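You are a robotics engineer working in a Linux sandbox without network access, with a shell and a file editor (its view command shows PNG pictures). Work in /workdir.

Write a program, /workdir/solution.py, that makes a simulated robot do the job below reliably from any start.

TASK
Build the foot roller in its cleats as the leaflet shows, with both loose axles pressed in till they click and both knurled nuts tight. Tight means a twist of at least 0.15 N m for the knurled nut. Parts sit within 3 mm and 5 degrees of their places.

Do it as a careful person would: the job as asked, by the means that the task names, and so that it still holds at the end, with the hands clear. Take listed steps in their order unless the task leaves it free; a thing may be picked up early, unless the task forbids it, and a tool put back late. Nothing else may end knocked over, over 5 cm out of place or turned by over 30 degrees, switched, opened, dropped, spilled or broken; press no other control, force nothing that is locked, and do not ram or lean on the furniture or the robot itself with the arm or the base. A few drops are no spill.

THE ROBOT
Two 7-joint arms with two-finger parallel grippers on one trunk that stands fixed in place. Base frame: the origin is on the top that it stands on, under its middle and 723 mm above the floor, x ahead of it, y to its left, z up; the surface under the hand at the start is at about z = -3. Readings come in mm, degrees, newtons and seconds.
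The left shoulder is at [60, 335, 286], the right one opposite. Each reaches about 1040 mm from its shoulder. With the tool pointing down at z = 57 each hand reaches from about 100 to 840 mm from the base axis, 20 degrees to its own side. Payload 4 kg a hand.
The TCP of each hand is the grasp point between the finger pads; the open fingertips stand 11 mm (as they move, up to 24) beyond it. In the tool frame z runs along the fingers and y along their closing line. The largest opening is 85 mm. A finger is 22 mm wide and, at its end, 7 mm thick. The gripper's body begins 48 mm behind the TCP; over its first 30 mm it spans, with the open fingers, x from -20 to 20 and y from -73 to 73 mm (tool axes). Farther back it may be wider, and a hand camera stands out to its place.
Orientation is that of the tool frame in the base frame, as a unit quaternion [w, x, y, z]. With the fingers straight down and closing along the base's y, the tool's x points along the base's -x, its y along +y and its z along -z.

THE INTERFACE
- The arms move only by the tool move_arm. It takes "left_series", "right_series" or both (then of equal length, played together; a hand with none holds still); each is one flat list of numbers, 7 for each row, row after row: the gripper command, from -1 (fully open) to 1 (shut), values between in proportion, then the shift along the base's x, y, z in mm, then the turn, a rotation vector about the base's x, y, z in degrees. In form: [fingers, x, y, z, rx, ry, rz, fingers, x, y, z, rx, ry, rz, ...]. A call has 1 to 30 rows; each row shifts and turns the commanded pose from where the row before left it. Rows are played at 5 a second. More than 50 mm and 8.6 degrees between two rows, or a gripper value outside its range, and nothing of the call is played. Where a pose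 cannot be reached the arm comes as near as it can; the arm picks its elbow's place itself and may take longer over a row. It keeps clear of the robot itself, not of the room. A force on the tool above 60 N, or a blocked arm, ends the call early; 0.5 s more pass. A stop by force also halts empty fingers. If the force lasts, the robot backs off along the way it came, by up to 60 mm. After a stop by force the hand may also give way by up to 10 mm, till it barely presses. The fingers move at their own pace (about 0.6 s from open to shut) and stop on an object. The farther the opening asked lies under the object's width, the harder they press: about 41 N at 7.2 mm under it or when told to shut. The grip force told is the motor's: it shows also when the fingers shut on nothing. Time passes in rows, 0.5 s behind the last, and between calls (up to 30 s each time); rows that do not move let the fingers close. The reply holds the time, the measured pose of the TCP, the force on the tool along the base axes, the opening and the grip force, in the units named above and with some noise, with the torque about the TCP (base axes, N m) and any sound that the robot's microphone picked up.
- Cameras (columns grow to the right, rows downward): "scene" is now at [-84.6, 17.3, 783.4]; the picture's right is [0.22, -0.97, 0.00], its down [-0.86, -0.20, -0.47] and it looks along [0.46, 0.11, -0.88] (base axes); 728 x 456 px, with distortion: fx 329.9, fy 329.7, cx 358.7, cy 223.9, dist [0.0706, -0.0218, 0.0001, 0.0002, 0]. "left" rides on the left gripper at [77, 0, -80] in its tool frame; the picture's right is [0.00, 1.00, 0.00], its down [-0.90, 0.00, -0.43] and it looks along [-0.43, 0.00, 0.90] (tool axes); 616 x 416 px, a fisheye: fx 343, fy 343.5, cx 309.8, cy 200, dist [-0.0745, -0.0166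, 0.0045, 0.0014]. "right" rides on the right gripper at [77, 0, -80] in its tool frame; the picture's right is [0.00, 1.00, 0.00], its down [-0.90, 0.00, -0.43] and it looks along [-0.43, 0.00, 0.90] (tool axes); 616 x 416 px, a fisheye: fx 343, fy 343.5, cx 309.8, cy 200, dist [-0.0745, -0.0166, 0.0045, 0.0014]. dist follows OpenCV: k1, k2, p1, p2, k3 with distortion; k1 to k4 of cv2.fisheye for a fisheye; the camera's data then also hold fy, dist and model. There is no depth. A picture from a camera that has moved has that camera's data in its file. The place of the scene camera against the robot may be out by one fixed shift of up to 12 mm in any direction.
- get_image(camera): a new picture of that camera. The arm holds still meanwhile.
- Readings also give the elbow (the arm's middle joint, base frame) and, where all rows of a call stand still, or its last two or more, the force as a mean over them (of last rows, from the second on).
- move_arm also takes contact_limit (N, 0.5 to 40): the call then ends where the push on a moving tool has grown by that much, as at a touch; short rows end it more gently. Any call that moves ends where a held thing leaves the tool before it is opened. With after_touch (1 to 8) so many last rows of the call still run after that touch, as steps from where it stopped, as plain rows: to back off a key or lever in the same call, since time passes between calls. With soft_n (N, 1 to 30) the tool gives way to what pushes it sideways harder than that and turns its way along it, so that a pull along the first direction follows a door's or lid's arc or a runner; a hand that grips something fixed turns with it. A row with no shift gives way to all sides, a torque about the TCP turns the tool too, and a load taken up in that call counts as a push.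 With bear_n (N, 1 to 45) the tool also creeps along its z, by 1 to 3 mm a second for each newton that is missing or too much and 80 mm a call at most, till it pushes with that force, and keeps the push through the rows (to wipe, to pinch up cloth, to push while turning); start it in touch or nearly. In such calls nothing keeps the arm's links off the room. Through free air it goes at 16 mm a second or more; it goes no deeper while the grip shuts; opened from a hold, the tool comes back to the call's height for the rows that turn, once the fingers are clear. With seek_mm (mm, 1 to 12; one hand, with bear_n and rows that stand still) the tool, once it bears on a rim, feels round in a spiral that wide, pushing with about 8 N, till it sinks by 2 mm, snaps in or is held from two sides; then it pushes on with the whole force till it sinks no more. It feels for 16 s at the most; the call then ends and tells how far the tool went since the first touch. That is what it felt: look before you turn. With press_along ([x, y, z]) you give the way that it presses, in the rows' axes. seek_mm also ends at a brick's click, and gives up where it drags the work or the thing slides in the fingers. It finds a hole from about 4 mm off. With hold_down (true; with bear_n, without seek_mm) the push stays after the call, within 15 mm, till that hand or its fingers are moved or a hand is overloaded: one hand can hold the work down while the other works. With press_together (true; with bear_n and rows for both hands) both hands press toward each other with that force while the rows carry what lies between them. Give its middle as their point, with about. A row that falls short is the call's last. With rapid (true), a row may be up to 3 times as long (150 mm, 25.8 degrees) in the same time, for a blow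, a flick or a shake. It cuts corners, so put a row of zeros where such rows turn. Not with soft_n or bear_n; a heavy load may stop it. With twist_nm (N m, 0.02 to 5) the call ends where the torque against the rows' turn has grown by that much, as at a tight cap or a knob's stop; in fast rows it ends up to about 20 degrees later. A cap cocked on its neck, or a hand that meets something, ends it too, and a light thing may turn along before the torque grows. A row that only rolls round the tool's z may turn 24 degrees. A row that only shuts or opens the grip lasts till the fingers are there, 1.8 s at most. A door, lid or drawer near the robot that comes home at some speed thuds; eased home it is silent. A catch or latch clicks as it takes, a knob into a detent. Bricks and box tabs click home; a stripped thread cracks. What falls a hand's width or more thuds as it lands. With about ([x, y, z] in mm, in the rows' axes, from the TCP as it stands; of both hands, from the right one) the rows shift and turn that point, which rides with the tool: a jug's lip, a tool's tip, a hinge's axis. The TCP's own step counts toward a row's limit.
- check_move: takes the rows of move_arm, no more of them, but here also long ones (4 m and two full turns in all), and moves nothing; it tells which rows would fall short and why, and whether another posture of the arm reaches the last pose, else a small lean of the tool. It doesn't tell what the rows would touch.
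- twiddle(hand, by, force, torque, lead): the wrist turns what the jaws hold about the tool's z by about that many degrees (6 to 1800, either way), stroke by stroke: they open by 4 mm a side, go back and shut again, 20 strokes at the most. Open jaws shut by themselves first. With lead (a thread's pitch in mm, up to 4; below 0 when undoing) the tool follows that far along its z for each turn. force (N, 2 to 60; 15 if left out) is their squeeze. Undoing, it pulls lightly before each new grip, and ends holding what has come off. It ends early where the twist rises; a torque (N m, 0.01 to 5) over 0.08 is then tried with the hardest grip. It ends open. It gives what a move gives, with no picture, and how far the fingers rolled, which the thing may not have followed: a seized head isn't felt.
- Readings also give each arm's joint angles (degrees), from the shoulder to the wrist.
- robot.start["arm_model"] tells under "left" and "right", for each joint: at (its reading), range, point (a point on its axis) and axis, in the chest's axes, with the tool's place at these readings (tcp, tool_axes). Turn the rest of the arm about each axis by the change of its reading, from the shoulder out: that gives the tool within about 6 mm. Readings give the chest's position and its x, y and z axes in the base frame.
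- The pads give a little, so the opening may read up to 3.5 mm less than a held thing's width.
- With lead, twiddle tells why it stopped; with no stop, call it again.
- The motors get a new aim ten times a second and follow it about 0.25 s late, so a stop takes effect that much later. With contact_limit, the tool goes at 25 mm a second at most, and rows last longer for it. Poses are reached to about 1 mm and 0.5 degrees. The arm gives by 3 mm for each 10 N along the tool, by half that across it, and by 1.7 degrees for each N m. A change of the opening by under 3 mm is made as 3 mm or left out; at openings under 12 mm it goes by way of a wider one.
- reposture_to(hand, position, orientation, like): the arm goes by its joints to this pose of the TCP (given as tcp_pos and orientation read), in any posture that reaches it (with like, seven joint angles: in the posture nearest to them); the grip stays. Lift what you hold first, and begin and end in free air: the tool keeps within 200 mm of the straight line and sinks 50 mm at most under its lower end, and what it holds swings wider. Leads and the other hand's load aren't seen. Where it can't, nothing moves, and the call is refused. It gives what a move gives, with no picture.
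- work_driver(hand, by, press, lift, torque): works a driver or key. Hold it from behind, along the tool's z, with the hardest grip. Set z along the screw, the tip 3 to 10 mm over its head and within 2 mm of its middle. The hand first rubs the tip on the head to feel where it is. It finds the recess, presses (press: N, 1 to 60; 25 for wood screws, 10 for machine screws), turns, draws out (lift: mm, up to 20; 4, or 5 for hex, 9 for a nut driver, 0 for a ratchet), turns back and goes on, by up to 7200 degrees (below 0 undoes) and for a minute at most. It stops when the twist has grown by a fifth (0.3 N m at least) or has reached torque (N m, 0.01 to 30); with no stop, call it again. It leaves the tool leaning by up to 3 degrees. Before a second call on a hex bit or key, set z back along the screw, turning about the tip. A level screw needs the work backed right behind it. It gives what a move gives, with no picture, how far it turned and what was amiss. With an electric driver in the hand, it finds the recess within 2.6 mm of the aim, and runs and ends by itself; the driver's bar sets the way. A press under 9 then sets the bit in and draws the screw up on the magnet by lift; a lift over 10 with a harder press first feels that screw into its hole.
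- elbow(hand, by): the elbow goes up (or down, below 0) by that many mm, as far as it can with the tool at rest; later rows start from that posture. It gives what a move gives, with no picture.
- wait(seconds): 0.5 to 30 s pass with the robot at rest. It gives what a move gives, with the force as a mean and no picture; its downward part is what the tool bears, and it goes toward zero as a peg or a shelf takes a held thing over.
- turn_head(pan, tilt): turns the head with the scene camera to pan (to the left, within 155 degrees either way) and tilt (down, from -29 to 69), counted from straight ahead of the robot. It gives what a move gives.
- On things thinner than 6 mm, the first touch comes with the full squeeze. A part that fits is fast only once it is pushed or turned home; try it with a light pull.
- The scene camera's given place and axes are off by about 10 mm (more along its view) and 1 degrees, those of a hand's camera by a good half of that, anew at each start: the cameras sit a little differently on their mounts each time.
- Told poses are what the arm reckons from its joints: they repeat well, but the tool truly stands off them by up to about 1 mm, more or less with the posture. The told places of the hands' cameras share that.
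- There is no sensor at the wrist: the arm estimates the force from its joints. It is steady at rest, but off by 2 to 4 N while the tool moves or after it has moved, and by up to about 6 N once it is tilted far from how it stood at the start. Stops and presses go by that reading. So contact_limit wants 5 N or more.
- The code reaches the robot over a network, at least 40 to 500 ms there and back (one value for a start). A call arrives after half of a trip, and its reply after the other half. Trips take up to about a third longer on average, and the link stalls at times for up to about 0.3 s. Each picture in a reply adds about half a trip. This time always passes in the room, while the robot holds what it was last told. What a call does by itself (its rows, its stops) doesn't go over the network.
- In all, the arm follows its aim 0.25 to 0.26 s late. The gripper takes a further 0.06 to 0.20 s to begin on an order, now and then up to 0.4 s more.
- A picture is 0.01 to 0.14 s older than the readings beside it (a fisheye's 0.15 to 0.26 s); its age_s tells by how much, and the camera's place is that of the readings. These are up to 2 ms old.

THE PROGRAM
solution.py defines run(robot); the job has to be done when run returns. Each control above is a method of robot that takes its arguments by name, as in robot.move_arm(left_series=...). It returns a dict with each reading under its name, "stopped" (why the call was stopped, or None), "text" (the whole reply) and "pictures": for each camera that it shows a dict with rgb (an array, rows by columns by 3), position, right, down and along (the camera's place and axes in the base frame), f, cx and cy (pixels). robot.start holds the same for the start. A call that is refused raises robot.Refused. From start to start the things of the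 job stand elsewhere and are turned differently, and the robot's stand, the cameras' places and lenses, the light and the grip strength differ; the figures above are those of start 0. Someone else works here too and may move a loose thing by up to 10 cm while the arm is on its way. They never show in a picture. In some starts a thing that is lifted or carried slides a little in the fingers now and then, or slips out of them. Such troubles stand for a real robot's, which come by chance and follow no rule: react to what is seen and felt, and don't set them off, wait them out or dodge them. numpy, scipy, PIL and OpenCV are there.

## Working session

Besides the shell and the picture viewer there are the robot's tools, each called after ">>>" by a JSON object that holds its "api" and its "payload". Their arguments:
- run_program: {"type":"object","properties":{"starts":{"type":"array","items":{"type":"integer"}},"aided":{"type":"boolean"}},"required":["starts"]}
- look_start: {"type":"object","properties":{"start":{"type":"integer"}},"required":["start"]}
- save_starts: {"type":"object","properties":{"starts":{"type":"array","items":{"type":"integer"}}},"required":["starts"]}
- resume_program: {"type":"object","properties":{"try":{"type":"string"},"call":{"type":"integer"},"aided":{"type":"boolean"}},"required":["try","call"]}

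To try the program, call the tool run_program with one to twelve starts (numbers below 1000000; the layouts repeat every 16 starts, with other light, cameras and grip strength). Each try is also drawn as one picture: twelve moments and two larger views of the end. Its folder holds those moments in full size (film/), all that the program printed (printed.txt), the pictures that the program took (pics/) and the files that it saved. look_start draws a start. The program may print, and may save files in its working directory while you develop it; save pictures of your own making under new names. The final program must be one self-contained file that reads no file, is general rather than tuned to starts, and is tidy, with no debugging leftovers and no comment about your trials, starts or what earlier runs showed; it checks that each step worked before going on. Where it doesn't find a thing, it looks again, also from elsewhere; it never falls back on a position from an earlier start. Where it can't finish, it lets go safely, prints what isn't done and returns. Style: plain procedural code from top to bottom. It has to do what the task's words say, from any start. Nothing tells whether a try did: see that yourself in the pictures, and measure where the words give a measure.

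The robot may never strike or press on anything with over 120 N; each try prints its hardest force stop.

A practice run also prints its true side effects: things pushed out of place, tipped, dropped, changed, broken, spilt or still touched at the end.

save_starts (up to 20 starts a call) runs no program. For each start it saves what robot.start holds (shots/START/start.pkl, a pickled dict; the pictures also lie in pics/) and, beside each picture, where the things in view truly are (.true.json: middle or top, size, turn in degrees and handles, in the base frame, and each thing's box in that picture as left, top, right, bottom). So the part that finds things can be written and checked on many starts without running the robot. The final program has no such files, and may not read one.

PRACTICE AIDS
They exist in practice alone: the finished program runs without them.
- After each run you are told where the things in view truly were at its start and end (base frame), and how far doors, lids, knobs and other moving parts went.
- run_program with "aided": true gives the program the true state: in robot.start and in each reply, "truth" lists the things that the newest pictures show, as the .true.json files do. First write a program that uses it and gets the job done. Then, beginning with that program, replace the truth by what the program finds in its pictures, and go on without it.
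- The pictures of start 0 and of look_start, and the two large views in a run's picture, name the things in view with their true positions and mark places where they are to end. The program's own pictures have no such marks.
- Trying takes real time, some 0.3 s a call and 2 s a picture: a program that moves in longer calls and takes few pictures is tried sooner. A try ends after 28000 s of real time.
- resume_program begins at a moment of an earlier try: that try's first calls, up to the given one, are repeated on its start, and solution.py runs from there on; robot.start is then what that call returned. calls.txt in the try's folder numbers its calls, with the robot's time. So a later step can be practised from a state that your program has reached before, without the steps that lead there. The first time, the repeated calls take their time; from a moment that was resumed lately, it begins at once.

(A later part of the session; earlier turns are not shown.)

>>> {"api": "run_program", "payload": {"starts": [83,84,85,86,87,88,89,90,91,92,93,94]}}

```text
start 83: the program ran to its end; ended at 1086 s after 484 calls; force stops 0; side effects: none; picture: runs/044_start83/film.png
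truly, at the start (base frame, mm): fluted roller middle [253.0, 487.0, 4.0], turned 30.0 degrees; fluted roller middle [280.0, 350.0, 17.0], turned -94.0 degrees; fluted roller middle [407.0, 200.0, 17.0], turned -157.0 degrees; fluted roller middle [482.0, 468.0, 4.0], turned -104.0 degrees; fluted roller middle [350.0, 368.0, 17.0], turned 52.0 degrees; fluted roller middle [401.0, 284.0, 17.0], turned -71.0 degrees; fluted roller middle [402.0, 444.0, 17.0], turned -122.0 degrees; fluted roller middle [484.0, 277.0, 17.0], turned 90.0 degrees; grooved roller middle [208.0, -259.0, 21.0], turned 79.0 degrees; grooved roller middle [192.0, -77.0, 21.0], turned -51.0 degrees; grooved roller middle [148.0, -203.0, 8.0], turned 56.0 degrees; grooved roller middle [315.0, -179.0, 21.0], turned 4.0 degrees; grooved roller middle [190.0, 9.0, 21.0], turned 128.0 degrees; grooved roller middle [289.0, -346.0, 21.0], turned 143.0 degrees; drilled cheek middle [360.0, -13.0, 12.0], turned -28.0 degrees; wooden axle middle [429.0, -170.0, 69.0], turned -94.0 degrees
truly, at the end (base frame, mm): fluted roller middle [289.0, 97.0, 109.0], turned -4.0 degrees; fluted roller middle [289.0, 97.0, 57.0], turned -92.0 degrees; fluted roller middle [339.0, 93.0, 32.0], turned -143.0 degrees; fluted roller middle [339.0, 93.0, 109.0], turned -30.0 degrees; fluted roller middle [339.0, 93.0, 83.0], turned 51.0 degrees; fluted roller middle [289.0, 98.0, 32.0], turned -78.0 degrees; fluted roller middle [289.0, 97.0, 83.0], turned -121.0 degrees; fluted roller middle [339.0, 93.0, 57.0], turned 96.0 degrees; grooved roller middle [388.0, 90.0, 104.0], turned 77.0 degrees; grooved roller middle [239.0, 102.0, 36.0], turned -46.0 degrees; grooved roller middle [240.0, 102.0, 70.0],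 turned 59.0 degrees; grooved roller middle [388.0, 90.0, 70.0], turned -3.0 degrees; grooved roller middle [388.0, 90.0, 36.0], turned 136.0 degrees; drilled cheek middle [313.0, 95.0, 129.0], turned -5.0 degrees; wooden axle middle [338.0, 93.0, 73.0], turned -65.0 degrees; knurled nut middle [387.0, 90.0, 147.0], turned 44.0 degrees
The foot roller is built.

start 84: the program ran to its end; ended at 1317 s after 736 calls; force stops 0; side effects: none; picture: runs/044_start84/film.png
truly, at the start (base frame, mm): fluted roller middle [381.0, 512.0, 3.0], turned 99.0 degrees; fluted roller middle [295.0, 384.0, 17.0], turned -98.0 degrees; fluted roller middle [219.0, 60.0, 17.0], turned 43.0 degrees; fluted roller middle [438.0, 435.0, 17.0], turned 102.0 degrees; fluted roller middle [481.0, 307.0, 17.0], turned -69.0 degrees; fluted roller middle [404.0, 308.0, 17.0], turned 53.0 degrees; fluted roller middle [469.0, 376.0, 17.0], turned 84.0 degrees; fluted roller middle [561.0, 428.0, 7.0], turned -98.0 degrees; grooved roller middle [216.0, -92.0, 21.0], turned 132.0 degrees; grooved roller middle [220.0, -295.0, 21.0], turned -17.0 degrees; grooved roller middle [142.0, -244.0, 21.0], turned -137.0 degrees; grooved roller middle [310.0, -14.0, 21.0], turned 51.0 degrees; grooved roller middle [428.0, -356.0, 8.0], turned -126.0 degrees; grooved roller middle [280.0, -339.0, 13.0], turned -80.0 degrees; drilled cheek middle [324.0, 229.0, 11.0], turned -8.0 degrees; wooden axle middle [404.0, -137.0, 68.0], turned -98.0 degrees
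truly, at the end (base frame, mm): fluted roller middle [286.0, 135.0, 82.0], turned 160.0 degrees; fluted roller middle [334.0, 128.0, 107.0], turned -97.0 degrees; fluted roller middle [334.0, 128.0, 31.0], turned 63.0 degrees; fluted roller middle [334.0, 128.0, 82.0], turned 102.0 degrees; fluted roller middle [334.0, 128.0, 57.0], turned -72.0 degrees; fluted roller middle [286.0, 136.0, 31.0], turned 62.0 degrees; fluted roller middle [286.0, 135.0, 57.0], turned 88.0 degrees; fluted roller middle [286.0, 135.0, 107.0], turned 32.0 degrees; grooved roller middle [238.0, 143.0, 36.0], turned 142.0 degrees; grooved roller middle [382.0, 120.0, 69.0], turned -12.0 degrees; grooved roller middle [382.0, 121.0, 103.0], turned -168.0 degrees; grooved roller middle [382.0, 120.0, 36.0], turned 57.0 degrees; grooved roller middle [238.0, 142.0, 69.0], turned -121.0 degrees; grooved roller middle [238.0, 143.0, 103.0], turned -140.0 degrees; drilled cheek middle [310.0, 132.0, 127.0], turned -9.0 degrees; wooden axle middle [286.0, 135.0, 72.0], turned -111.0 degrees
The foot roller is built.

start 85: the program ran to its end; ended at 1296 s after 616 calls; force stops 0; side effects: none; picture: runs/044_start85/film.png
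truly, at the start (base frame, mm): fluted roller middle [358.0, 400.0, 24.0], turned 83.0 degrees; fluted roller middle [185.0, 553.0, 11.0], turned -15.0 degrees; fluted roller middle [396.0, 118.0, 24.0], turned -81.0 degrees; fluted roller middle [322.0, 554.0, 11.0], turned 130.0 degrees; fluted roller middle [480.0, 378.0, 24.0], turned -158.0 degrees; fluted roller middle [476.0, 479.0, 24.0], turned -137.0 degrees; fluted roller middle [461.0, 577.0, 11.0], turned -49.0 degrees; fluted roller middle [401.0, 520.0, 24.0], turned -21.0 degrees; grooved roller middle [349.0, 54.0, 28.0], turned 115.0 degrees; grooved roller middle [192.0, -28.0, 14.0], turned 86.0 degrees; grooved roller middle [188.0, 15.0, 15.0], turned -34.0 degrees; grooved roller middle [404.0, -97.0, 28.0], turned -168.0 degrees; grooved roller middle [456.0, -285.0, 15.0], turned 127.0 degrees; grooved roller middle [333.0, -284.0, 21.0], turned -46.0 degrees; drilled cheek middle [327.0, 277.0, 19.0], turned 3.0 degrees; wooden axle middle [474.0, -63.0, 75.0], turned -87.0 degrees
truly, at the end (base frame, mm): fluted roller middle [309.0, 179.0, 39.0], turned 76.0 degrees; fluted roller middle [309.0, 178.0, 113.0], turned -45.0 degrees; fluted roller middle [357.0, 181.0, 39.0], turned -76.0 degrees; fluted roller middle [309.0, 178.0, 88.0], turned -155.0 degrees; fluted roller middle [357.0, 181.0, 63.0], turned -158.0 degrees; fluted roller middle [309.0, 179.0, 63.0], turned -143.0 degrees; fluted roller middle [357.0, 181.0, 113.0], turned -49.0 degrees; fluted roller middle [357.0, 180.0, 88.0], turned -26.0 degrees; grooved roller middle [405.0, 183.0, 43.0], turned 99.0 degrees; grooved roller middle [405.0, 183.0, 109.0], turned -46.0 degrees; grooved roller middle [261.0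, 177.0, 43.0], turned 28.0 degrees; grooved roller middle [405.0, 182.0, 76.0], turned -171.0 degrees; grooved roller middle [261.0, 177.0, 76.0], turned -160.0 degrees; grooved roller middle [261.0, 177.0, 109.0], turned 129.0 degrees; drilled cheek middle [333.0, 180.0, 133.0], turned 2.0 degrees; wooden axle middle [309.0, 179.0, 79.0], turned -88.0 degrees
Mishap: the fluted is not where it was
Mishap: the left arm was stopped (stopped (left hand): the held thing left the tool; the commanded pose is now the measured one)
The foot roller is built.

start 86: the program ran to its end; ended at 1027 s after 451 calls; force stops 0; side effects: none; picture: runs/044_start86/film.png
truly, at the start (base frame, mm): fluted roller middle [330.0, 572.0, 11.0], turned -119.0 degrees; fluted roller middle [469.0, 386.0, 24.0], turned 100.0 degrees; fluted roller middle [428.0, 452.0, 24.0], turned 53.0 degrees; fluted roller middle [416.0, 270.0, 24.0], turned -132.0 degrees; fluted roller middle [504.0, 555.0, 11.0], turned 126.0 degrees; fluted roller middle [337.0, 260.0, 24.0], turned -38.0 degrees; fluted roller middle [558.0, 510.0, 24.0], turned -136.0 degrees; fluted roller middle [517.0, 457.0, 24.0], turned -9.0 degrees; grooved roller middle [324.0, 26.0, 28.0], turned 159.0 degrees; grooved roller middle [231.0, -101.0, 28.0], turned 12.0 degrees; grooved roller middle [240.0, 12.0, 28.0], turned 104.0 degrees; grooved roller middle [380.0, -34.0, 28.0], turned -124.0 degrees; grooved roller middle [212.0, -291.0, 15.0], turned 153.0 degrees; grooved roller middle [388.0, -232.0, 28.0], turned 57.0 degrees; drilled cheek middle [306.0, 115.0, 19.0], turned 170.0 degrees; wooden axle middle [455.0, -80.0, 75.0], turned -99.0 degrees
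truly, at the end (base frame, mm): fluted roller middle [387.0, 183.0, 114.0], turned -45.0 degrees; fluted roller middle [387.0, 183.0, 64.0], turned 93.0 degrees; fluted roller middle [339.0, 191.0, 64.0], turned 55.0 degrees; fluted roller middle [339.0, 191.0, 39.0], turned -131.0 degrees; fluted roller middle [339.0, 191.0, 114.0], turned -173.0 degrees; fluted roller middle [386.0, 183.0, 39.0], turned -77.0 degrees; fluted roller middle [339.0, 191.0, 89.0], turned -137.0 degrees; fluted roller middle [387.0, 183.0, 89.0], turned -9.0 degrees; grooved roller middle [434.0, 176.0, 43.0], turned 162.0 degrees; grooved roller middle [291.0, 199.0, 76.0], turned 11.0 degrees; grooved roller middle [291.0, 199.0, 43.0], turned 96.0 degrees; grooved roller middle [434.0, 175.0, 76.0], turned -120.0 degrees; grooved roller middle [291.0, 199.0, 110.0], turned -51.0 degrees; grooved roller middle [434.0, 176.0, 110.0], turned 57.0 degrees; drilled cheek middle [363.0, 187.0, 134.0], turned 171.0 degrees; wooden axle middle [339.0, 191.0, 79.0], turned -99.0 degrees
The foot roller is built.

start 87: the program ran to its end; ended at 1137 s after 518 calls; force stops 0; side effects: none; picture: runs/044_start87/film.png
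truly, at the start (base frame, mm): fluted roller middle [186.0, 472.0, 14.0], turned 180.0 degrees; fluted roller middle [327.0, 454.0, 10.0], turned 35.0 degrees; fluted roller middle [453.0, 362.0, 24.0], turned -88.0 degrees; fluted roller middle [318.0, 390.0, 24.0], turned -94.0 degrees; fluted roller middle [445.0, 234.0, 24.0], turned 35.0 degrees; fluted roller middle [337.0, 231.0, 24.0], turned 131.0 degrees; fluted roller middle [390.0, 402.0, 24.0], turned -24.0 degrees; fluted roller middle [444.0, 294.0, 24.0], turned -3.0 degrees; grooved roller middle [108.0, -193.0, 15.0], turned 108.0 degrees; grooved roller middle [175.0, -43.0, 28.0], turned 136.0 degrees; grooved roller middle [177.0, -223.0, 28.0], turned -59.0 degrees; grooved roller middle [235.0, -2.0, 28.0], turned -173.0 degrees; grooved roller middle [309.0, -307.0, 28.0], turned -171.0 degrees; grooved roller middle [242.0, -425.0, 14.0], turned 171.0 degrees; drilled cheek middle [285.0, 171.0, 19.0], turned -4.0 degrees; wooden axle middle [395.0, -195.0, 76.0], turned -94.0 degrees
truly, at the end (base frame, mm): fluted roller middle [253.0, 73.0, 116.0], turned 62.0 degrees; fluted roller middle [303.0, 69.0, 90.0], turned -89.0 degrees; fluted roller middle [253.0, 73.0, 65.0], turned -92.0 degrees; fluted roller middle [254.0, 73.0, 39.0], turned 26.0 degrees; fluted roller middle [303.0, 69.0, 39.0], turned 177.0 degrees; fluted roller middle [253.0, 72.0, 90.0], turned -25.0 degrees; fluted roller middle [303.0, 69.0, 65.0], turned -6.0 degrees; grooved roller middle [203.0, 76.0, 78.0], turned 102.0 degrees; grooved roller middle [204.0, 77.0, 43.0], turned 142.0 degrees; grooved roller middle [352.0, 66.0, 78.0], turned -63.0 degrees; grooved roller middle [352.0, 65.0, 43.0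], turned -128.0 degrees; grooved roller middle [352.0, 65.0, 112.0], turned -171.0 degrees; grooved roller middle [204.0, 76.0, 112.0], turned -76.0 degrees; drilled cheek middle [278.0, 71.0, 137.0], turned -4.0 degrees; wooden axle middle [303.0, 69.0, 80.0], turned -109.0 degrees; wooden axle middle [253.0, 73.0, 80.0], turned -94.0 degrees
The foot roller is built.

start 88: the program ran to its end; ended at 1106 s after 579 calls; force stops 0; side effects: none; picture: runs/044_start88/film.png
truly, at the start (base frame, mm): fluted roller middle [367.0, 299.0, 17.0], turned 130.0 degrees; fluted roller middle [241.0, 249.0, 17.0], turned -81.0 degrees; fluted roller middle [407.0, -60.0, 17.0], turned -25.0 degrees; fluted roller middle [342.0, 362.0, 17.0], turned -55.0 degrees; fluted roller middle [242.0, 388.0, 3.0], turned -65.0 degrees; fluted roller middle [451.0, 263.0, 17.0], turned -174.0 degrees; fluted roller middle [482.0, 326.0, 3.0], turned 101.0 degrees; fluted roller middle [452.0, 208.0, 17.0], turned 34.0 degrees; grooved roller middle [231.0, -106.0, 21.0], turned 175.0 degrees; grooved roller middle [276.0, -181.0, 21.0], turned 58.0 degrees; grooved roller middle [290.0, -306.0, 21.0], turned -166.0 degrees; grooved roller middle [394.0, -240.0, 21.0], turned -6.0 degrees; grooved roller middle [356.0, -484.0, 7.0], turned -161.0 degrees; grooved roller middle [461.0, -398.0, 21.0], turned -73.0 degrees; drilled cheek middle [316.0, 108.0, 11.0], turned 9.0 degrees; wooden axle middle [501.0, -220.0, 68.0], turned -81.0 degrees
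truly, at the end (base frame, mm): fluted roller middle [356.0, 14.0, 82.0], turned 129.0 degrees; fluted roller middle [355.0, 14.0, 57.0], turned -90.0 degrees; fluted roller middle [355.0, 14.0, 31.0], turned -63.0 degrees; fluted roller middle [356.0, 14.0, 107.0], turned -56.0 degrees; fluted roller middle [307.0, 7.0, 107.0], turned -65.0 degrees; fluted roller middle [307.0, 7.0, 57.0], turned -168.0 degrees; fluted roller middle [307.0, 7.0, 82.0], turned 101.0 degrees; fluted roller middle [306.0, 7.0, 31.0], turned 11.0 degrees; grooved roller middle [404.0, 21.0, 36.0], turned 177.0 degrees; grooved roller middle [259.0, 0.0, 36.0], turned 92.0 degrees; grooved roller middle [258.0, 0.0, 69.0], turned -171.0 degrees; grooved roller middle [404.0, 21.0, 69.0], turned -3.0 degrees; grooved roller middle [259.0, 0.0, 103.0], turned -58.0 degrees; drilled cheek middle [332.0, 11.0, 128.0], turned 8.0 degrees; wooden axle middle [355.0, 14.0, 72.0], turned -52.0 degrees; wooden axle middle [307.0, 7.0, 72.0], turned -82.0 degrees
Mishap: the left arm was stopped (stopped (left hand): the held thing left the tool; the commanded pose is now the measured one)
Mishap: the grooved is not where it was
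The foot roller is built.

start 89: the program ran to its end; ended at 1346 s after 587 calls; force stops 0; side effects: none; picture: runs/044_start89/film.png
truly, at the start (base frame, mm): fluted roller middle [366.0, 433.0, 19.0], turned -102.0 degrees; fluted roller middle [450.0, 164.0, 19.0], turned -176.0 degrees; fluted roller middle [416.0, 228.0, 19.0], turned 162.0 degrees; fluted roller middle [461.0, 412.0, 19.0], turned 82.0 degrees; fluted roller middle [333.0, 165.0, 19.0], turned 168.0 degrees; fluted roller middle [488.0, 262.0, 19.0], turned 158.0 degrees; fluted roller middle [586.0, 319.0, 19.0], turned 162.0 degrees; fluted roller middle [592.0, 452.0, 9.0], turned 156.0 degrees; grooved roller middle [203.0, -157.0, 23.0], turned -106.0 degrees; grooved roller middle [197.0, -236.0, 23.0], turned -11.0 degrees; grooved roller middle [133.0, -114.0, 9.0], turned -113.0 degrees; grooved roller middle [401.0, -431.0, 9.0], turned 170.0 degrees; grooved roller middle [284.0, -285.0, 23.0], turned -148.0 degrees; grooved roller middle [219.0, -376.0, 9.0], turned -13.0 degrees; drilled cheek middle [369.0, -53.0, 13.0], turned 177.0 degrees; wooden axle middle [424.0, -187.0, 73.0], turned -102.0 degrees
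truly, at the end (base frame, mm): fluted roller middle [322.0, 106.0, 34.0], turned -150.0 degrees; fluted roller middle [372.0, 95.0, 61.0], turned 168.0 degrees; fluted roller middle [322.0, 106.0, 87.0], turned 82.0 degrees; fluted roller middle [372.0, 95.0, 34.0], turned -81.0 degrees; fluted roller middle [322.0, 106.0, 61.0], turned 162.0 degrees; grooved roller middle [421.0, 84.0, 39.0], turned -109.0 degrees; grooved roller middle [272.0, 117.0, 39.0], turned -17.0 degrees; grooved roller middle [272.0, 117.0, 74.0], turned 120.0 degrees; grooved roller middle [421.0, 83.0, 74.0], turned -151.0 degrees; drilled cheek middle [347.0, 100.0, 135.0], turned 167.0 degrees; wooden axle middle [322.0, 107.0, 77.0], turned -103.0 degrees; knurled nut middle [421.0, 84.0, 153.0], turned 50.0 degrees; knurled nut middle [272.0, 118.0, 153.0], turned -166.0 degrees
Mishap: the fluted is not where it was
The foot roller is built.

start 90: the program ran to its end; ended at 1131 s after 552 calls; force stops 0; side effects: none; picture: runs/044_start90/film.png
truly, at the start (base frame, mm): fluted roller middle [391.0, 475.0, 14.0], turned 158.0 degrees; fluted roller middle [440.0, 380.0, 24.0], turned -173.0 degrees; fluted roller middle [215.0, 125.0, 17.0], turned -128.0 degrees; fluted roller middle [486.0, 432.0, 10.0], turned -136.0 degrees; fluted roller middle [537.0, 233.0, 24.0], turned 12.0 degrees; fluted roller middle [303.0, -3.0, 24.0], turned 53.0 degrees; fluted roller middle [595.0, 329.0, 24.0], turned 179.0 degrees; fluted roller middle [461.0, 231.0, 24.0], turned -124.0 degrees; grooved roller middle [139.0, -84.0, 14.0], turned 78.0 degrees; grooved roller middle [215.0, -11.0, 28.0], turned -31.0 degrees; grooved roller middle [178.0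, -224.0, 28.0], turned -134.0 degrees; grooved roller middle [312.0, -250.0, 28.0], turned 124.0 degrees; grooved roller middle [351.0, -400.0, 28.0], turned -73.0 degrees; grooved roller middle [291.0, -315.0, 28.0], turned -94.0 degrees; drilled cheek middle [370.0, 163.0, 18.0], turned -13.0 degrees; wooden axle middle [422.0, -226.0, 78.0], turned -103.0 degrees
truly, at the end (base frame, mm): fluted roller middle [391.0, 475.0, 14.0], turned 158.0 degrees; fluted roller middle [440.0, 380.0, 24.0], turned -173.0 degrees; fluted roller middle [215.0, 125.0, 17.0], turned -128.0 degrees; fluted roller middle [486.0, 432.0, 10.0], turned -136.0 degrees; fluted roller middle [537.0, 233.0, 24.0], turned 12.0 degrees; fluted roller middle [303.0, -3.0, 24.0], turned 53.0 degrees; fluted roller middle [595.0, 329.0, 24.0], turned 179.0 degrees; fluted roller middle [461.0, 231.0, 24.0], turned -124.0 degrees; grooved roller middle [139.0, -84.0, 14.0], turned 78.0 degrees; grooved roller middle [215.0, -11.0, 28.0], turned -31.0 degrees; grooved roller middle [178.0, -224.0, 28.0], turned -134.0 degrees; grooved roller middle [312.0, -250.0, 28.0], turned 124.0 degrees; grooved roller middle [353.0, -403.0, 28.0], turned -74.0 degrees; grooved roller middle [293.0, -316.0, 28.0], turned -87.0 degrees; drilled cheek middle [370.0, 163.0, 18.0], turned -13.0 degrees; wooden axle middle [373.0, 57.0, 82.0], turned -103.0 degrees
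Mishap: the axle did not click in
Mishap: the fingers did not get the axle
Mishap: the fingers did not get the axle
Mishap: the fingers did not get the axle
Mishap: the fingers did not get the axle
Mishap: the fingers did not get the axle
Mishap: the fingers did not get the axle
Mishap: the fingers did not get the axle
Mishap: the fingers did not get the axle
Not done: still to be fitted: axle, fluted, fluted, fluted, fluted, fluted, fluted, fluted, fluted, grooved, grooved, grooved, grooved, grooved, grooved, cheek, nut, nut

start 91: the program ran to its end; ended at 1249 s after 623 calls; force stops 0; side effects: none; picture: runs/044_start91/film.png
truly, at the start (base frame, mm): fluted roller middle [317.0, 466.0, 20.0], turned -64.0 degrees; fluted roller middle [180.0, 533.0, 20.0], turned -82.0 degrees; fluted roller middle [190.0, 465.0, 20.0], turned -82.0 degrees; fluted roller middle [415.0, 512.0, 20.0], turned 64.0 degrees; fluted roller middle [319.0, 536.0, 20.0], turned -5.0 degrees; fluted roller middle [189.0, 684.0, 10.0], turned -165.0 degrees; fluted roller middle [262.0, 633.0, 20.0], turned -17.0 degrees; fluted roller middle [429.0, 596.0, 13.0], turned 107.0 degrees; grooved roller middle [224.0, -4.0, 25.0], turned -157.0 degrees; grooved roller middle [287.0, 184.0, 25.0], turned 77.0 degrees; grooved roller middle [219.0, 75.0, 25.0], turned 96.0 degrees; grooved roller middle [224.0, 197.0, 25.0], turned 111.0 degrees; grooved roller middle [347.0, 77.0, 25.0], turned -180.0 degrees; grooved roller middle [450.0, -143.0, 25.0], turned 22.0 degrees; drilled cheek middle [256.0, 385.0, 15.0], turned 8.0 degrees; wooden axle middle [445.0, 42.0, 74.0], turned -82.0 degrees
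truly, at the end (base frame, mm): fluted roller middle [295.0, 287.0, 36.0], turned -62.0 degrees; fluted roller middle [245.0, 280.0, 62.0], turned -173.0 degrees; fluted roller middle [245.0, 280.0, 36.0], turned -131.0 degrees; fluted roller middle [296.0, 286.0, 89.0], turned 63.0 degrees; fluted roller middle [296.0, 286.0, 62.0], turned -6.0 degrees; fluted roller middle [245.0, 280.0, 115.0], turned -173.0 degrees; fluted roller middle [296.0, 286.0, 115.0], turned -19.0 degrees; fluted roller middle [245.0, 280.0, 89.0], turned -65.0 degrees; grooved roller middle [346.0, 294.0, 111.0], turned -158.0 degrees; grooved roller middle [346.0, 294.0, 40.0], turned 84.0 degrees; grooved roller middle [346.0, 294.0, 75.0], turned 96.0 degrees; grooved roller middle [195.0, 272.0, 40.0], turned 170.0 degrees; grooved roller middle [194.0, 273.0, 75.0], turned -180.0 degrees; grooved roller middle [194.0, 273.0, 111.0], turned 21.0 degrees; drilled cheek middle [270.0, 283.0, 136.0], turned 8.0 degrees; wooden axle middle [296.0, 287.0, 78.0], turned -82.0 degrees
The foot roller is built.

start 92: the program ran to its end; ended at 911 s after 526 calls; force stops 0; side effects: none; picture: runs/044_start92/film.png
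truly, at the start (base frame, mm): fluted roller middle [478.0, 416.0, 24.0], turned 66.0 degrees; fluted roller middle [240.0, 521.0, 11.0], turned -28.0 degrees; fluted roller middle [338.0, 529.0, 11.0], turned 157.0 degrees; fluted roller middle [345.0, 416.0, 24.0], turned -116.0 degrees; fluted roller middle [207.0, 86.0, 24.0], turned -1.0 degrees; fluted roller middle [371.0, 339.0, 24.0], turned 176.0 degrees; fluted roller middle [408.0, 484.0, 24.0], turned -161.0 degrees; fluted roller middle [392.0, 54.0, 24.0], turned -82.0 degrees; grooved roller middle [172.0, -2.0, 15.0], turned 95.0 degrees; grooved roller middle [149.0, -270.0, 14.0], turned -88.0 degrees; grooved roller middle [226.0, 11.0, 28.0], turned -92.0 degrees; grooved roller middle [399.0, -331.0, 15.0], turned 155.0 degrees; grooved roller middle [337.0, -204.0, 28.0], turned 15.0 degrees; grooved roller middle [290.0, -346.0, 14.0], turned -159.0 degrees; drilled cheek middle [317.0, 239.0, 19.0], turned -1.0 degrees; wooden axle middle [444.0, -115.0, 76.0], turned -91.0 degrees
truly, at the end (base frame, mm): fluted roller middle [342.0, 140.0, 90.0], turned 71.0 degrees; fluted roller middle [341.0, 139.0, 115.0], turned 35.0 degrees; fluted roller middle [320.0, 220.0, 39.0], turned -147.0 degrees; fluted roller middle [292.0, 140.0, 64.0], turned -106.0 degrees; fluted roller middle [292.0, 140.0, 39.0], turned 66.0 degrees; fluted roller middle [341.0, 139.0, 64.0], turned 178.0 degrees; fluted roller middle [292.0, 141.0, 90.0], turned -161.0 degrees; fluted roller middle [341.0, 139.0, 39.0], turned -48.0 degrees; grooved roller middle [172.0, -2.0, 15.0], turned 95.0 degrees; grooved roller middle [149.0, -270.0, 14.0], turned -88.0 degrees; grooved roller middle [226.0, 12.0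, 28.0], turned -92.0 degrees; grooved roller middle [399.0, -331.0, 15.0], turned 155.0 degrees; grooved roller middle [337.0, -204.0, 28.0], turned 15.0 degrees; grooved roller middle [290.0, -346.0, 14.0], turned -159.0 degrees; drilled cheek middle [317.0, 239.0, 19.0], turned -1.0 degrees; wooden axle middle [341.0, 140.0, 80.0], turned -61.0 degrees
Mishap: the left arm was stopped (stopped (left hand): the held thing left the tool; the commanded pose is now the measured one)
Mishap: no fluted is to be had
Mishap: no fluted is to be had
Mishap: no fluted is to be had
Mishap: no fluted is to be had
Mishap: no fluted is to be had
Mishap: no fluted is to be had
Mishap: no fluted is to be had
Not done: still to be fitted: fluted, grooved, grooved, grooved, grooved, grooved, grooved, cheek, nut, nut

start 93: the program ran to its end; ended at 598 s after 386 calls; force stops 0; side effects: none; picture: runs/044_start93/film.png
truly, at the start (base frame, mm): fluted roller middle [259.0, 633.0, 20.0], turned 33.0 degrees; fluted roller middle [414.0, 645.0, 13.0], turned -41.0 degrees; fluted roller middle [244.0, 437.0, 26.0], turned -87.0 degrees; fluted roller middle [327.0, 646.0, 16.0], turned 4.0 degrees; fluted roller middle [316.0, 425.0, 26.0], turned -5.0 degrees; fluted roller middle [464.0, 462.0, 26.0], turned -103.0 degrees; fluted roller middle [494.0, 529.0, 19.0], turned 77.0 degrees; fluted roller middle [470.0, 588.0, 26.0], turned 39.0 degrees; grooved roller middle [225.0, -29.0, 31.0], turned 124.0 degrees; grooved roller middle [246.0, -147.0, 31.0], turned -53.0 degrees; grooved roller middle [170.0, 47.0, 17.0], turned -51.0 degrees; grooved roller middle [313.0, 178.0, 31.0], turned 62.0 degrees; grooved roller middle [356.0, 67.0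, 31.0], turned 106.0 degrees; grooved roller middle [392.0, 152.0, 31.0], turned 27.0 degrees; drilled cheek middle [380.0, 482.0, 21.0], turned -80.0 degrees; wooden axle middle [460.0, -2.0, 80.0], turned -87.0 degrees
truly, at the end (base frame, mm): fluted roller middle [259.0, 633.0, 20.0], turned 34.0 degrees; fluted roller middle [414.0, 645.0, 13.0], turned -41.0 degrees; fluted roller middle [244.0, 438.0, 26.0], turned -87.0 degrees; fluted roller middle [327.0, 646.0, 16.0], turned 4.0 degrees; fluted roller middle [316.0, 425.0, 26.0], turned -5.0 degrees; fluted roller middle [464.0, 462.0, 26.0], turned -103.0 degrees; fluted roller middle [494.0, 529.0, 19.0], turned 77.0 degrees; fluted roller middle [470.0, 588.0, 26.0], turned 39.0 degrees; grooved roller middle [225.0, -29.0, 31.0], turned 124.0 degrees; grooved roller middle [246.0, -147.0, 31.0], turned -53.0 degrees; grooved roller middle [170.0, 47.0, 17.0], turned -51.0 degrees; grooved roller middle [313.0, 178.0, 31.0], turned 62.0 degrees; grooved roller middle [356.0, 67.0, 31.0], turned 106.0 degrees; grooved roller middle [392.0, 152.0, 31.0], turned 27.0 degrees; drilled cheek middle [380.0, 482.0, 21.0], turned -80.0 degrees; wooden axle middle [334.0, 254.0, 84.0], turned -85.0 degrees
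Mishap: the right arm was stopped (stopped (right hand): the held thing left the tool; the commanded pose is now the measured one)
Mishap: no axle is to be had
Mishap: no axle is to be had
Mishap: no axle is to be had
Mishap: no axle is to be had
Mishap: no axle is to be had
Mishap: no axle is to be had
Mishap: no axle is to be had
Not done: still to be fitted: axle, fluted, fluted, fluted, fluted, fluted, fluted, fluted, fluted, grooved, grooved, grooved, grooved, grooved, grooved, cheek, nut, nut

start 94: the program ran to its end; ended at 1253 s after 587 calls; force stops 0; side effects: none; picture: runs/044_start94/film.png
truly, at the start (base frame, mm): fluted roller middle [498.0, 266.0, 27.0], turned -122.0 degrees; fluted roller middle [368.0, 327.0, 27.0], turned -80.0 degrees; fluted roller middle [244.0, 412.0, 20.0], turned 136.0 degrees; fluted roller middle [507.0, 373.0, 27.0], turned 58.0 degrees; fluted roller middle [364.0, 206.0, 27.0], turned 116.0 degrees; fluted roller middle [386.0, 386.0, 27.0], turned 50.0 degrees; fluted roller middle [449.0, 338.0, 27.0], turned -94.0 degrees; fluted roller middle [442.0, 188.0, 27.0], turned 15.0 degrees; grooved roller middle [224.0, -246.0, 31.0], turned -13.0 degrees; grooved roller middle [200.0, -93.0, 31.0], turned 85.0 degrees; grooved roller middle [204.0, -374.0, 31.0], turned -156.0 degrees; grooved roller middle [369.0, -421.0, 31.0], turned 90.0 degrees; grooved roller middle [386.0, -165.0, 31.0], turned -97.0 degrees; grooved roller middle [421.0, -502.0, 17.0], turned -3.0 degrees; drilled cheek middle [340.0, 116.0, 21.0], turned -4.0 degrees; wooden axle middle [456.0, -264.0, 82.0], turned -94.0 degrees
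truly, at the end (base frame, mm): fluted roller middle [360.0, 10.0, 69.0], turned -122.0 degrees; fluted roller middle [309.0, 14.0, 69.0], turned -76.0 degrees; fluted roller middle [360.0, 10.0, 43.0], turned 111.0 degrees; fluted roller middle [308.0, 15.0, 96.0], turned 49.0 degrees; fluted roller middle [309.0, 14.0, 43.0], turned 14.0 degrees; grooved roller middle [412.0, 6.0, 47.0], turned 83.0 degrees; grooved roller middle [257.0, 18.0, 83.0], turned 96.0 degrees; grooved roller middle [257.0, 18.0, 47.0], turned -99.0 degrees; grooved roller middle [256.0, 18.0, 119.0], turned 151.0 degrees; drilled cheek middle [334.0, 12.0, 144.0], turned -4.0 degrees; knurled nut middle [257.0, 18.0, 163.0], turned -137.0 degrees; knurled nut middle [412.0, 6.0, 163.0], turned 54.0 degrees
The foot roller is built.
```

```bash
cd /workdir && ls && wc -l src/* && cat dev/clean.py && cat dev/lab.py && ls runs | tail -30
```

```text
__pycache__
dev
lst.py
pics
runs
shots
solution.py
src
start0
v
  126 src/10_head.py
   77 src/20_pictures.py
  456 src/30_motion.py
   43 src/40_mat.py
   76 src/45_calib.py
  356 src/50_parts.py
  134 src/55_survey.py
  309 src/60_grasp.py
  345 src/70_build.py
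 1922 total
# offline access to tries of the clean build (no logs)
exec(open('/workdir/dev/lab.py').read())
import re
def cpics(run): return [(int(os.path.basename(p).split('_')[0]),p) for p in sorted(glob.glob(rdir(run)+'/pics/*.png'),key=lambda p:int(os.path.basename(p).split('_')[0])) if 'scene' not in p and '/000_' not in p]
def cload(run,n,mount=True,opening=85):
    f=dict(cpics(run))[n]; p=json.load(open(f[:-3]+'json')); p['rgb']=cv2.imread(f)[:,:,::-1]; v=make_view(p); v.rgb=p['rgb']; v.n=n
    v.camera='left' if 'left' in os.path.basename(f) else 'right'
    S=pickle.load(open(f"/workdir/shots/{run.split('start')[1]}/start.pkl",'rb')); keep=getattr(job,'now',None); job.now=S; t0=tool(v.camera); job.now=keep or S
    c0=make_view(S['pictures'][v.camera]); R=t0.axes.T@c0.axes; d=to_frame(t0,c0.centre)
    ax=v.axes@R.T; v.tool=Record(centre=v.centre-ax@d,axes=ax); v.opening=opening
    v.joints=posture(v.camera,v.tool)
    if v.joints is None: v.joints=np.array([0,20,0,90,0,70,0.])
    return remounted(v,job.mount[v.camera]) if mount and v.camera in job.mount else v
def clearn(run):
    global view_of_cleats, views_of_half
    vars(job).clear(); job.now=pickle.load(open(f"/workdir/shots/{run.split('start')[1]}/start.pkl",'rb'))
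    job.aim={h:tool(h) for h in SIDE}; job.opening=dict.fromkeys(SIDE,85); job.held,job.parked=dict.fromkeys(SIDE),dict.fromkeys(SIDE,False)
    job.mount,job.top,job.parts,job.sockets,job.faults={}, {}, [], [], []; job.steps,job.heard,job.red_limit=leaflet_steps(),"",0.04; job.failed=[]
    q=[n for n,_ in cpics(run)]
    view_of_cleats=lambda *a: cload(run,q.pop(0))
    views_of_half=lambda *a: [cload(run,q.pop(0)) for _ in range(6)]
    learn_workplace(); return q
# offline access to the program's functions and to recorded tries
import glob, json, pickle, sys, os, time
for f in sorted(glob.glob('/workdir/src/*.py')): exec(compile(open(f).read(), f, 'exec'))
np.set_printoptions(precision=2, suppress=True, linewidth=200)
_DEV=Record(n=0)
def say(*a): print(*[round(float(x), 2) if isinstance(x, (float, np.floating)) else x for x in a])
def rdir(run): return glob.glob(f'/workdir/runs/{run}')[0]
def metas(run): return [pickle.load(open(f,'rb')) for f in sorted(glob.glob(rdir(run)+'/v*.pkl'))]
import functools
@functools.lru_cache(None)
def view_joints(run):
    J=[];last={}
    for l in open(rdir(run)+'/trace.txt'):
        m=re.search(r"\} (left|right) \[.*\] [\d.]+ (\[[^\]]*\]) ",l)
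        if 'get_image' in l:
            c=re.search(r"'camera': '(\w+)'",l).group(1); J.append(last.get(c))
        elif m: last[m.group(1)]=np.array(eval(m.group(2)))
    return J
def load(run, n, state=False, mount=True):
    d=rdir(run); pics=[p for p in sorted(glob.glob(d+'/pics/*.png'),key=lambda p:int(os.path.basename(p).split('_')[0]))][-len(glob.glob(d+'/v*.pkl')):]
    m=pickle.load(open(f'{d}/v{n:03d}.pkl','rb')); p=json.load(open(pics[n-1][:-3]+'json')); p['rgb']=cv2.imread(pics[n-1])[:,:,::-1]
    v=make_view(p); v.rgb=p['rgb']
    for k in ('camera','opening','tool','n','tag'): setattr(v,k,m.get(k))
    if state: vars(job).update(m['job'])
    v.joints=view_joints(run)[n-1]
    return remounted(v,np.r_[job.mount[v.camera],np.zeros(5)][:11]) if mount and v.camera in getattr(job,'mount',{}) else v
def tagged(run, tag, cam=None, **k): return [load(run,m['n'],**k) for m in metas(run) if m['tag']==tag and cam in (None,m['camera'])]
def truth(start):
    seen={}
    if not os.path.exists(f'/workdir/shots/{start}'): start%=16
    for c in ('scene','left','right'):
        for t in json.load(open(f'/workdir/shots/{start}/pics/000_{c}.true.json'))['things']: seen[(t['name'],tuple(t['centre']))]=t
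    return list(seen.values())
def crop(v, P, half=50, size=250, marks=(), img=None):
    c=project(v,P) if len(P)==3 else np.array(P,float); k=size/(2*half)
    M=np.array([[k,0,size/2-k*c[0]],[0,k,size/2-k*c[1]]]); im=cv2.warpAffine(np.ascontiguousarray(v.rgb if img is None else img),M,(size,size),flags=cv2.INTER_CUBIC)
    for pts,col in marks:
        pts=np.asarray(pts)
        if not pts.size: continue
        pts=project(v,pts) if pts.shape[-1]==3 else pts
        for q in pts.reshape(-1,2): cv2.circle(im,tuple(int(round(x*8)) for x in M@[*q,1]),7,col,-1,cv2.LINE_AA,3)
    cv2.putText(im,str(getattr(v,'n','')),(2,12),0,0.45,(255,255,0),1)
    return im
def sheet(ims, cols, name='a'):
    h=max(i.shape[0] for i in ims); w=max(i.shape[1] for i in ims); M=np.zeros((h*((len(ims)+cols-1)//cols),w*cols,3),np.uint8)
    for k,i in enumerate(ims): M[k//cols*h:k//cols*h+i.shape[0],k%cols*w:k%cols*w+i.shape[1]]=i
    cv2.imwrite(f'/workdir/v/{name}.png',M[:,:,::-1])
def plane(v,o,a,b,ra,rb,res,step=10):
    B,A=np.meshgrid(np.arange(rb[0],rb[1],res),np.arange(ra[0],ra[1],res),indexing='ij')
    uv=project(v,np.array(o,float)+A[...,None]*np.array(a)+B[...,None]*np.array(b)).astype(np.float32)
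    im=cv2.remap(np.ascontiguousarray(v.rgb),uv[...,0],uv[...,1],cv2.INTER_CUBIC); g=im.copy()
    for t in range(-2000,2000,step):
        c=(255,0,0) if t==0 else (0,255,255); x=int(round((t-ra[0])/res)); y=int(round((t-rb[0])/res))
        cv2.line(g,(x,0),(x,5000),c,1); cv2.line(g,(0,y),(5000,y),c,1)
    return cv2.addWeighted(im,0.65,g,0.35,0)
def side(v,o,ra,rb,res,step=10): return plane(v,o,unit(np.cross(UP,v.centre-np.array(o))),-UP,ra,rb,res,step)
RUNS=[os.path.basename(d) for d in sorted(glob.glob('/workdir/runs/018*')+glob.glob('/workdir/runs/020*'),key=lambda d:int(d.split('start')[1]))]
def first_state(run,k=0):
    f=sorted(glob.glob(rdir(run)+'/c*.pkl'),key=lambda f:int(f.split('/c')[-1][:-4]))[k]
    vars(job).clear(); vars(job).update(pickle.load(open(f,'rb'))); job.failed=[]
    job.now={h+'_joint angles':[12-SIDE[h]*job.mat.yaw,-3,0,55,0,70,0] for h in SIDE}
    for p in job.parts:
        if getattr(p,'opens',None) is not None and p.kind=='nut' and p.opens@p.axes[:,2]>0: flip(p)
def upgrade():
    for s in job.fixed+job.sockets+[job.leaflet]:
        if not hasattr(s,'kind'): s.kind=None
    if job.fixed[2].kind!='cheek':
        job.fixed[:1]=[box(job.base.centre-job.base.half[2]*UP,job.mat.axes,size/2) for size in CLEATS*job.scale]+[job.base]
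    for p in job.parts+job.fixed:
        if not hasattr(p,'identity'): p.identity=object()
        if not hasattr(p,'doubtful'): p.doubtful=False
    if not hasattr(job,'red_limit'): job.red_limit=0.04
_fs=first_state
def first_state(run,k=0): _fs(run,k); upgrade()
def surveys(run):
    "yields (tag, views, truth) with job set"
    M=metas(run); first_state(run); tags=[]
    for m in M:
        if m['tag'].startswith('survey') and m['tag'] not in tags: tags.append(m['tag'])
    bad=[int(x) for x in re.findall(r' v(\d+)\] TROUBLE (?:the nut does not take|the fluted does not go)',open(rdir(run)+'/log.txt').read())]
    for t in tags:
        last=[m for m in M if m['tag']==t][-1]
        if bad and last['n']>bad[0]: return
        if t!='survey': vars(job).update(last['job']); upgrade()
        T={}
        for m in M:
            if m['tag']==t:
                for x in m['truth'] or []: T[tuple(np.round(np.array(x['centre'])/4))]=x
        yield t,(lambda t=t:[load(run,m['n']) for m in M if m['tag']==t]),list(T.values())
import re
034_start46
035_start71
035_start72
035_start73
035_start74
035_start75
035_start76
035_start77
035_start78
035_start79
035_start80
035_start81
035_start82
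037_start80
038_start80
039_start80
040_start80
041_start43
044_start83
044_start84
044_start85
044_start86
044_start87
044_start88
044_start89
044_start90
044_start91
044_start92
044_start93
044_start94
```

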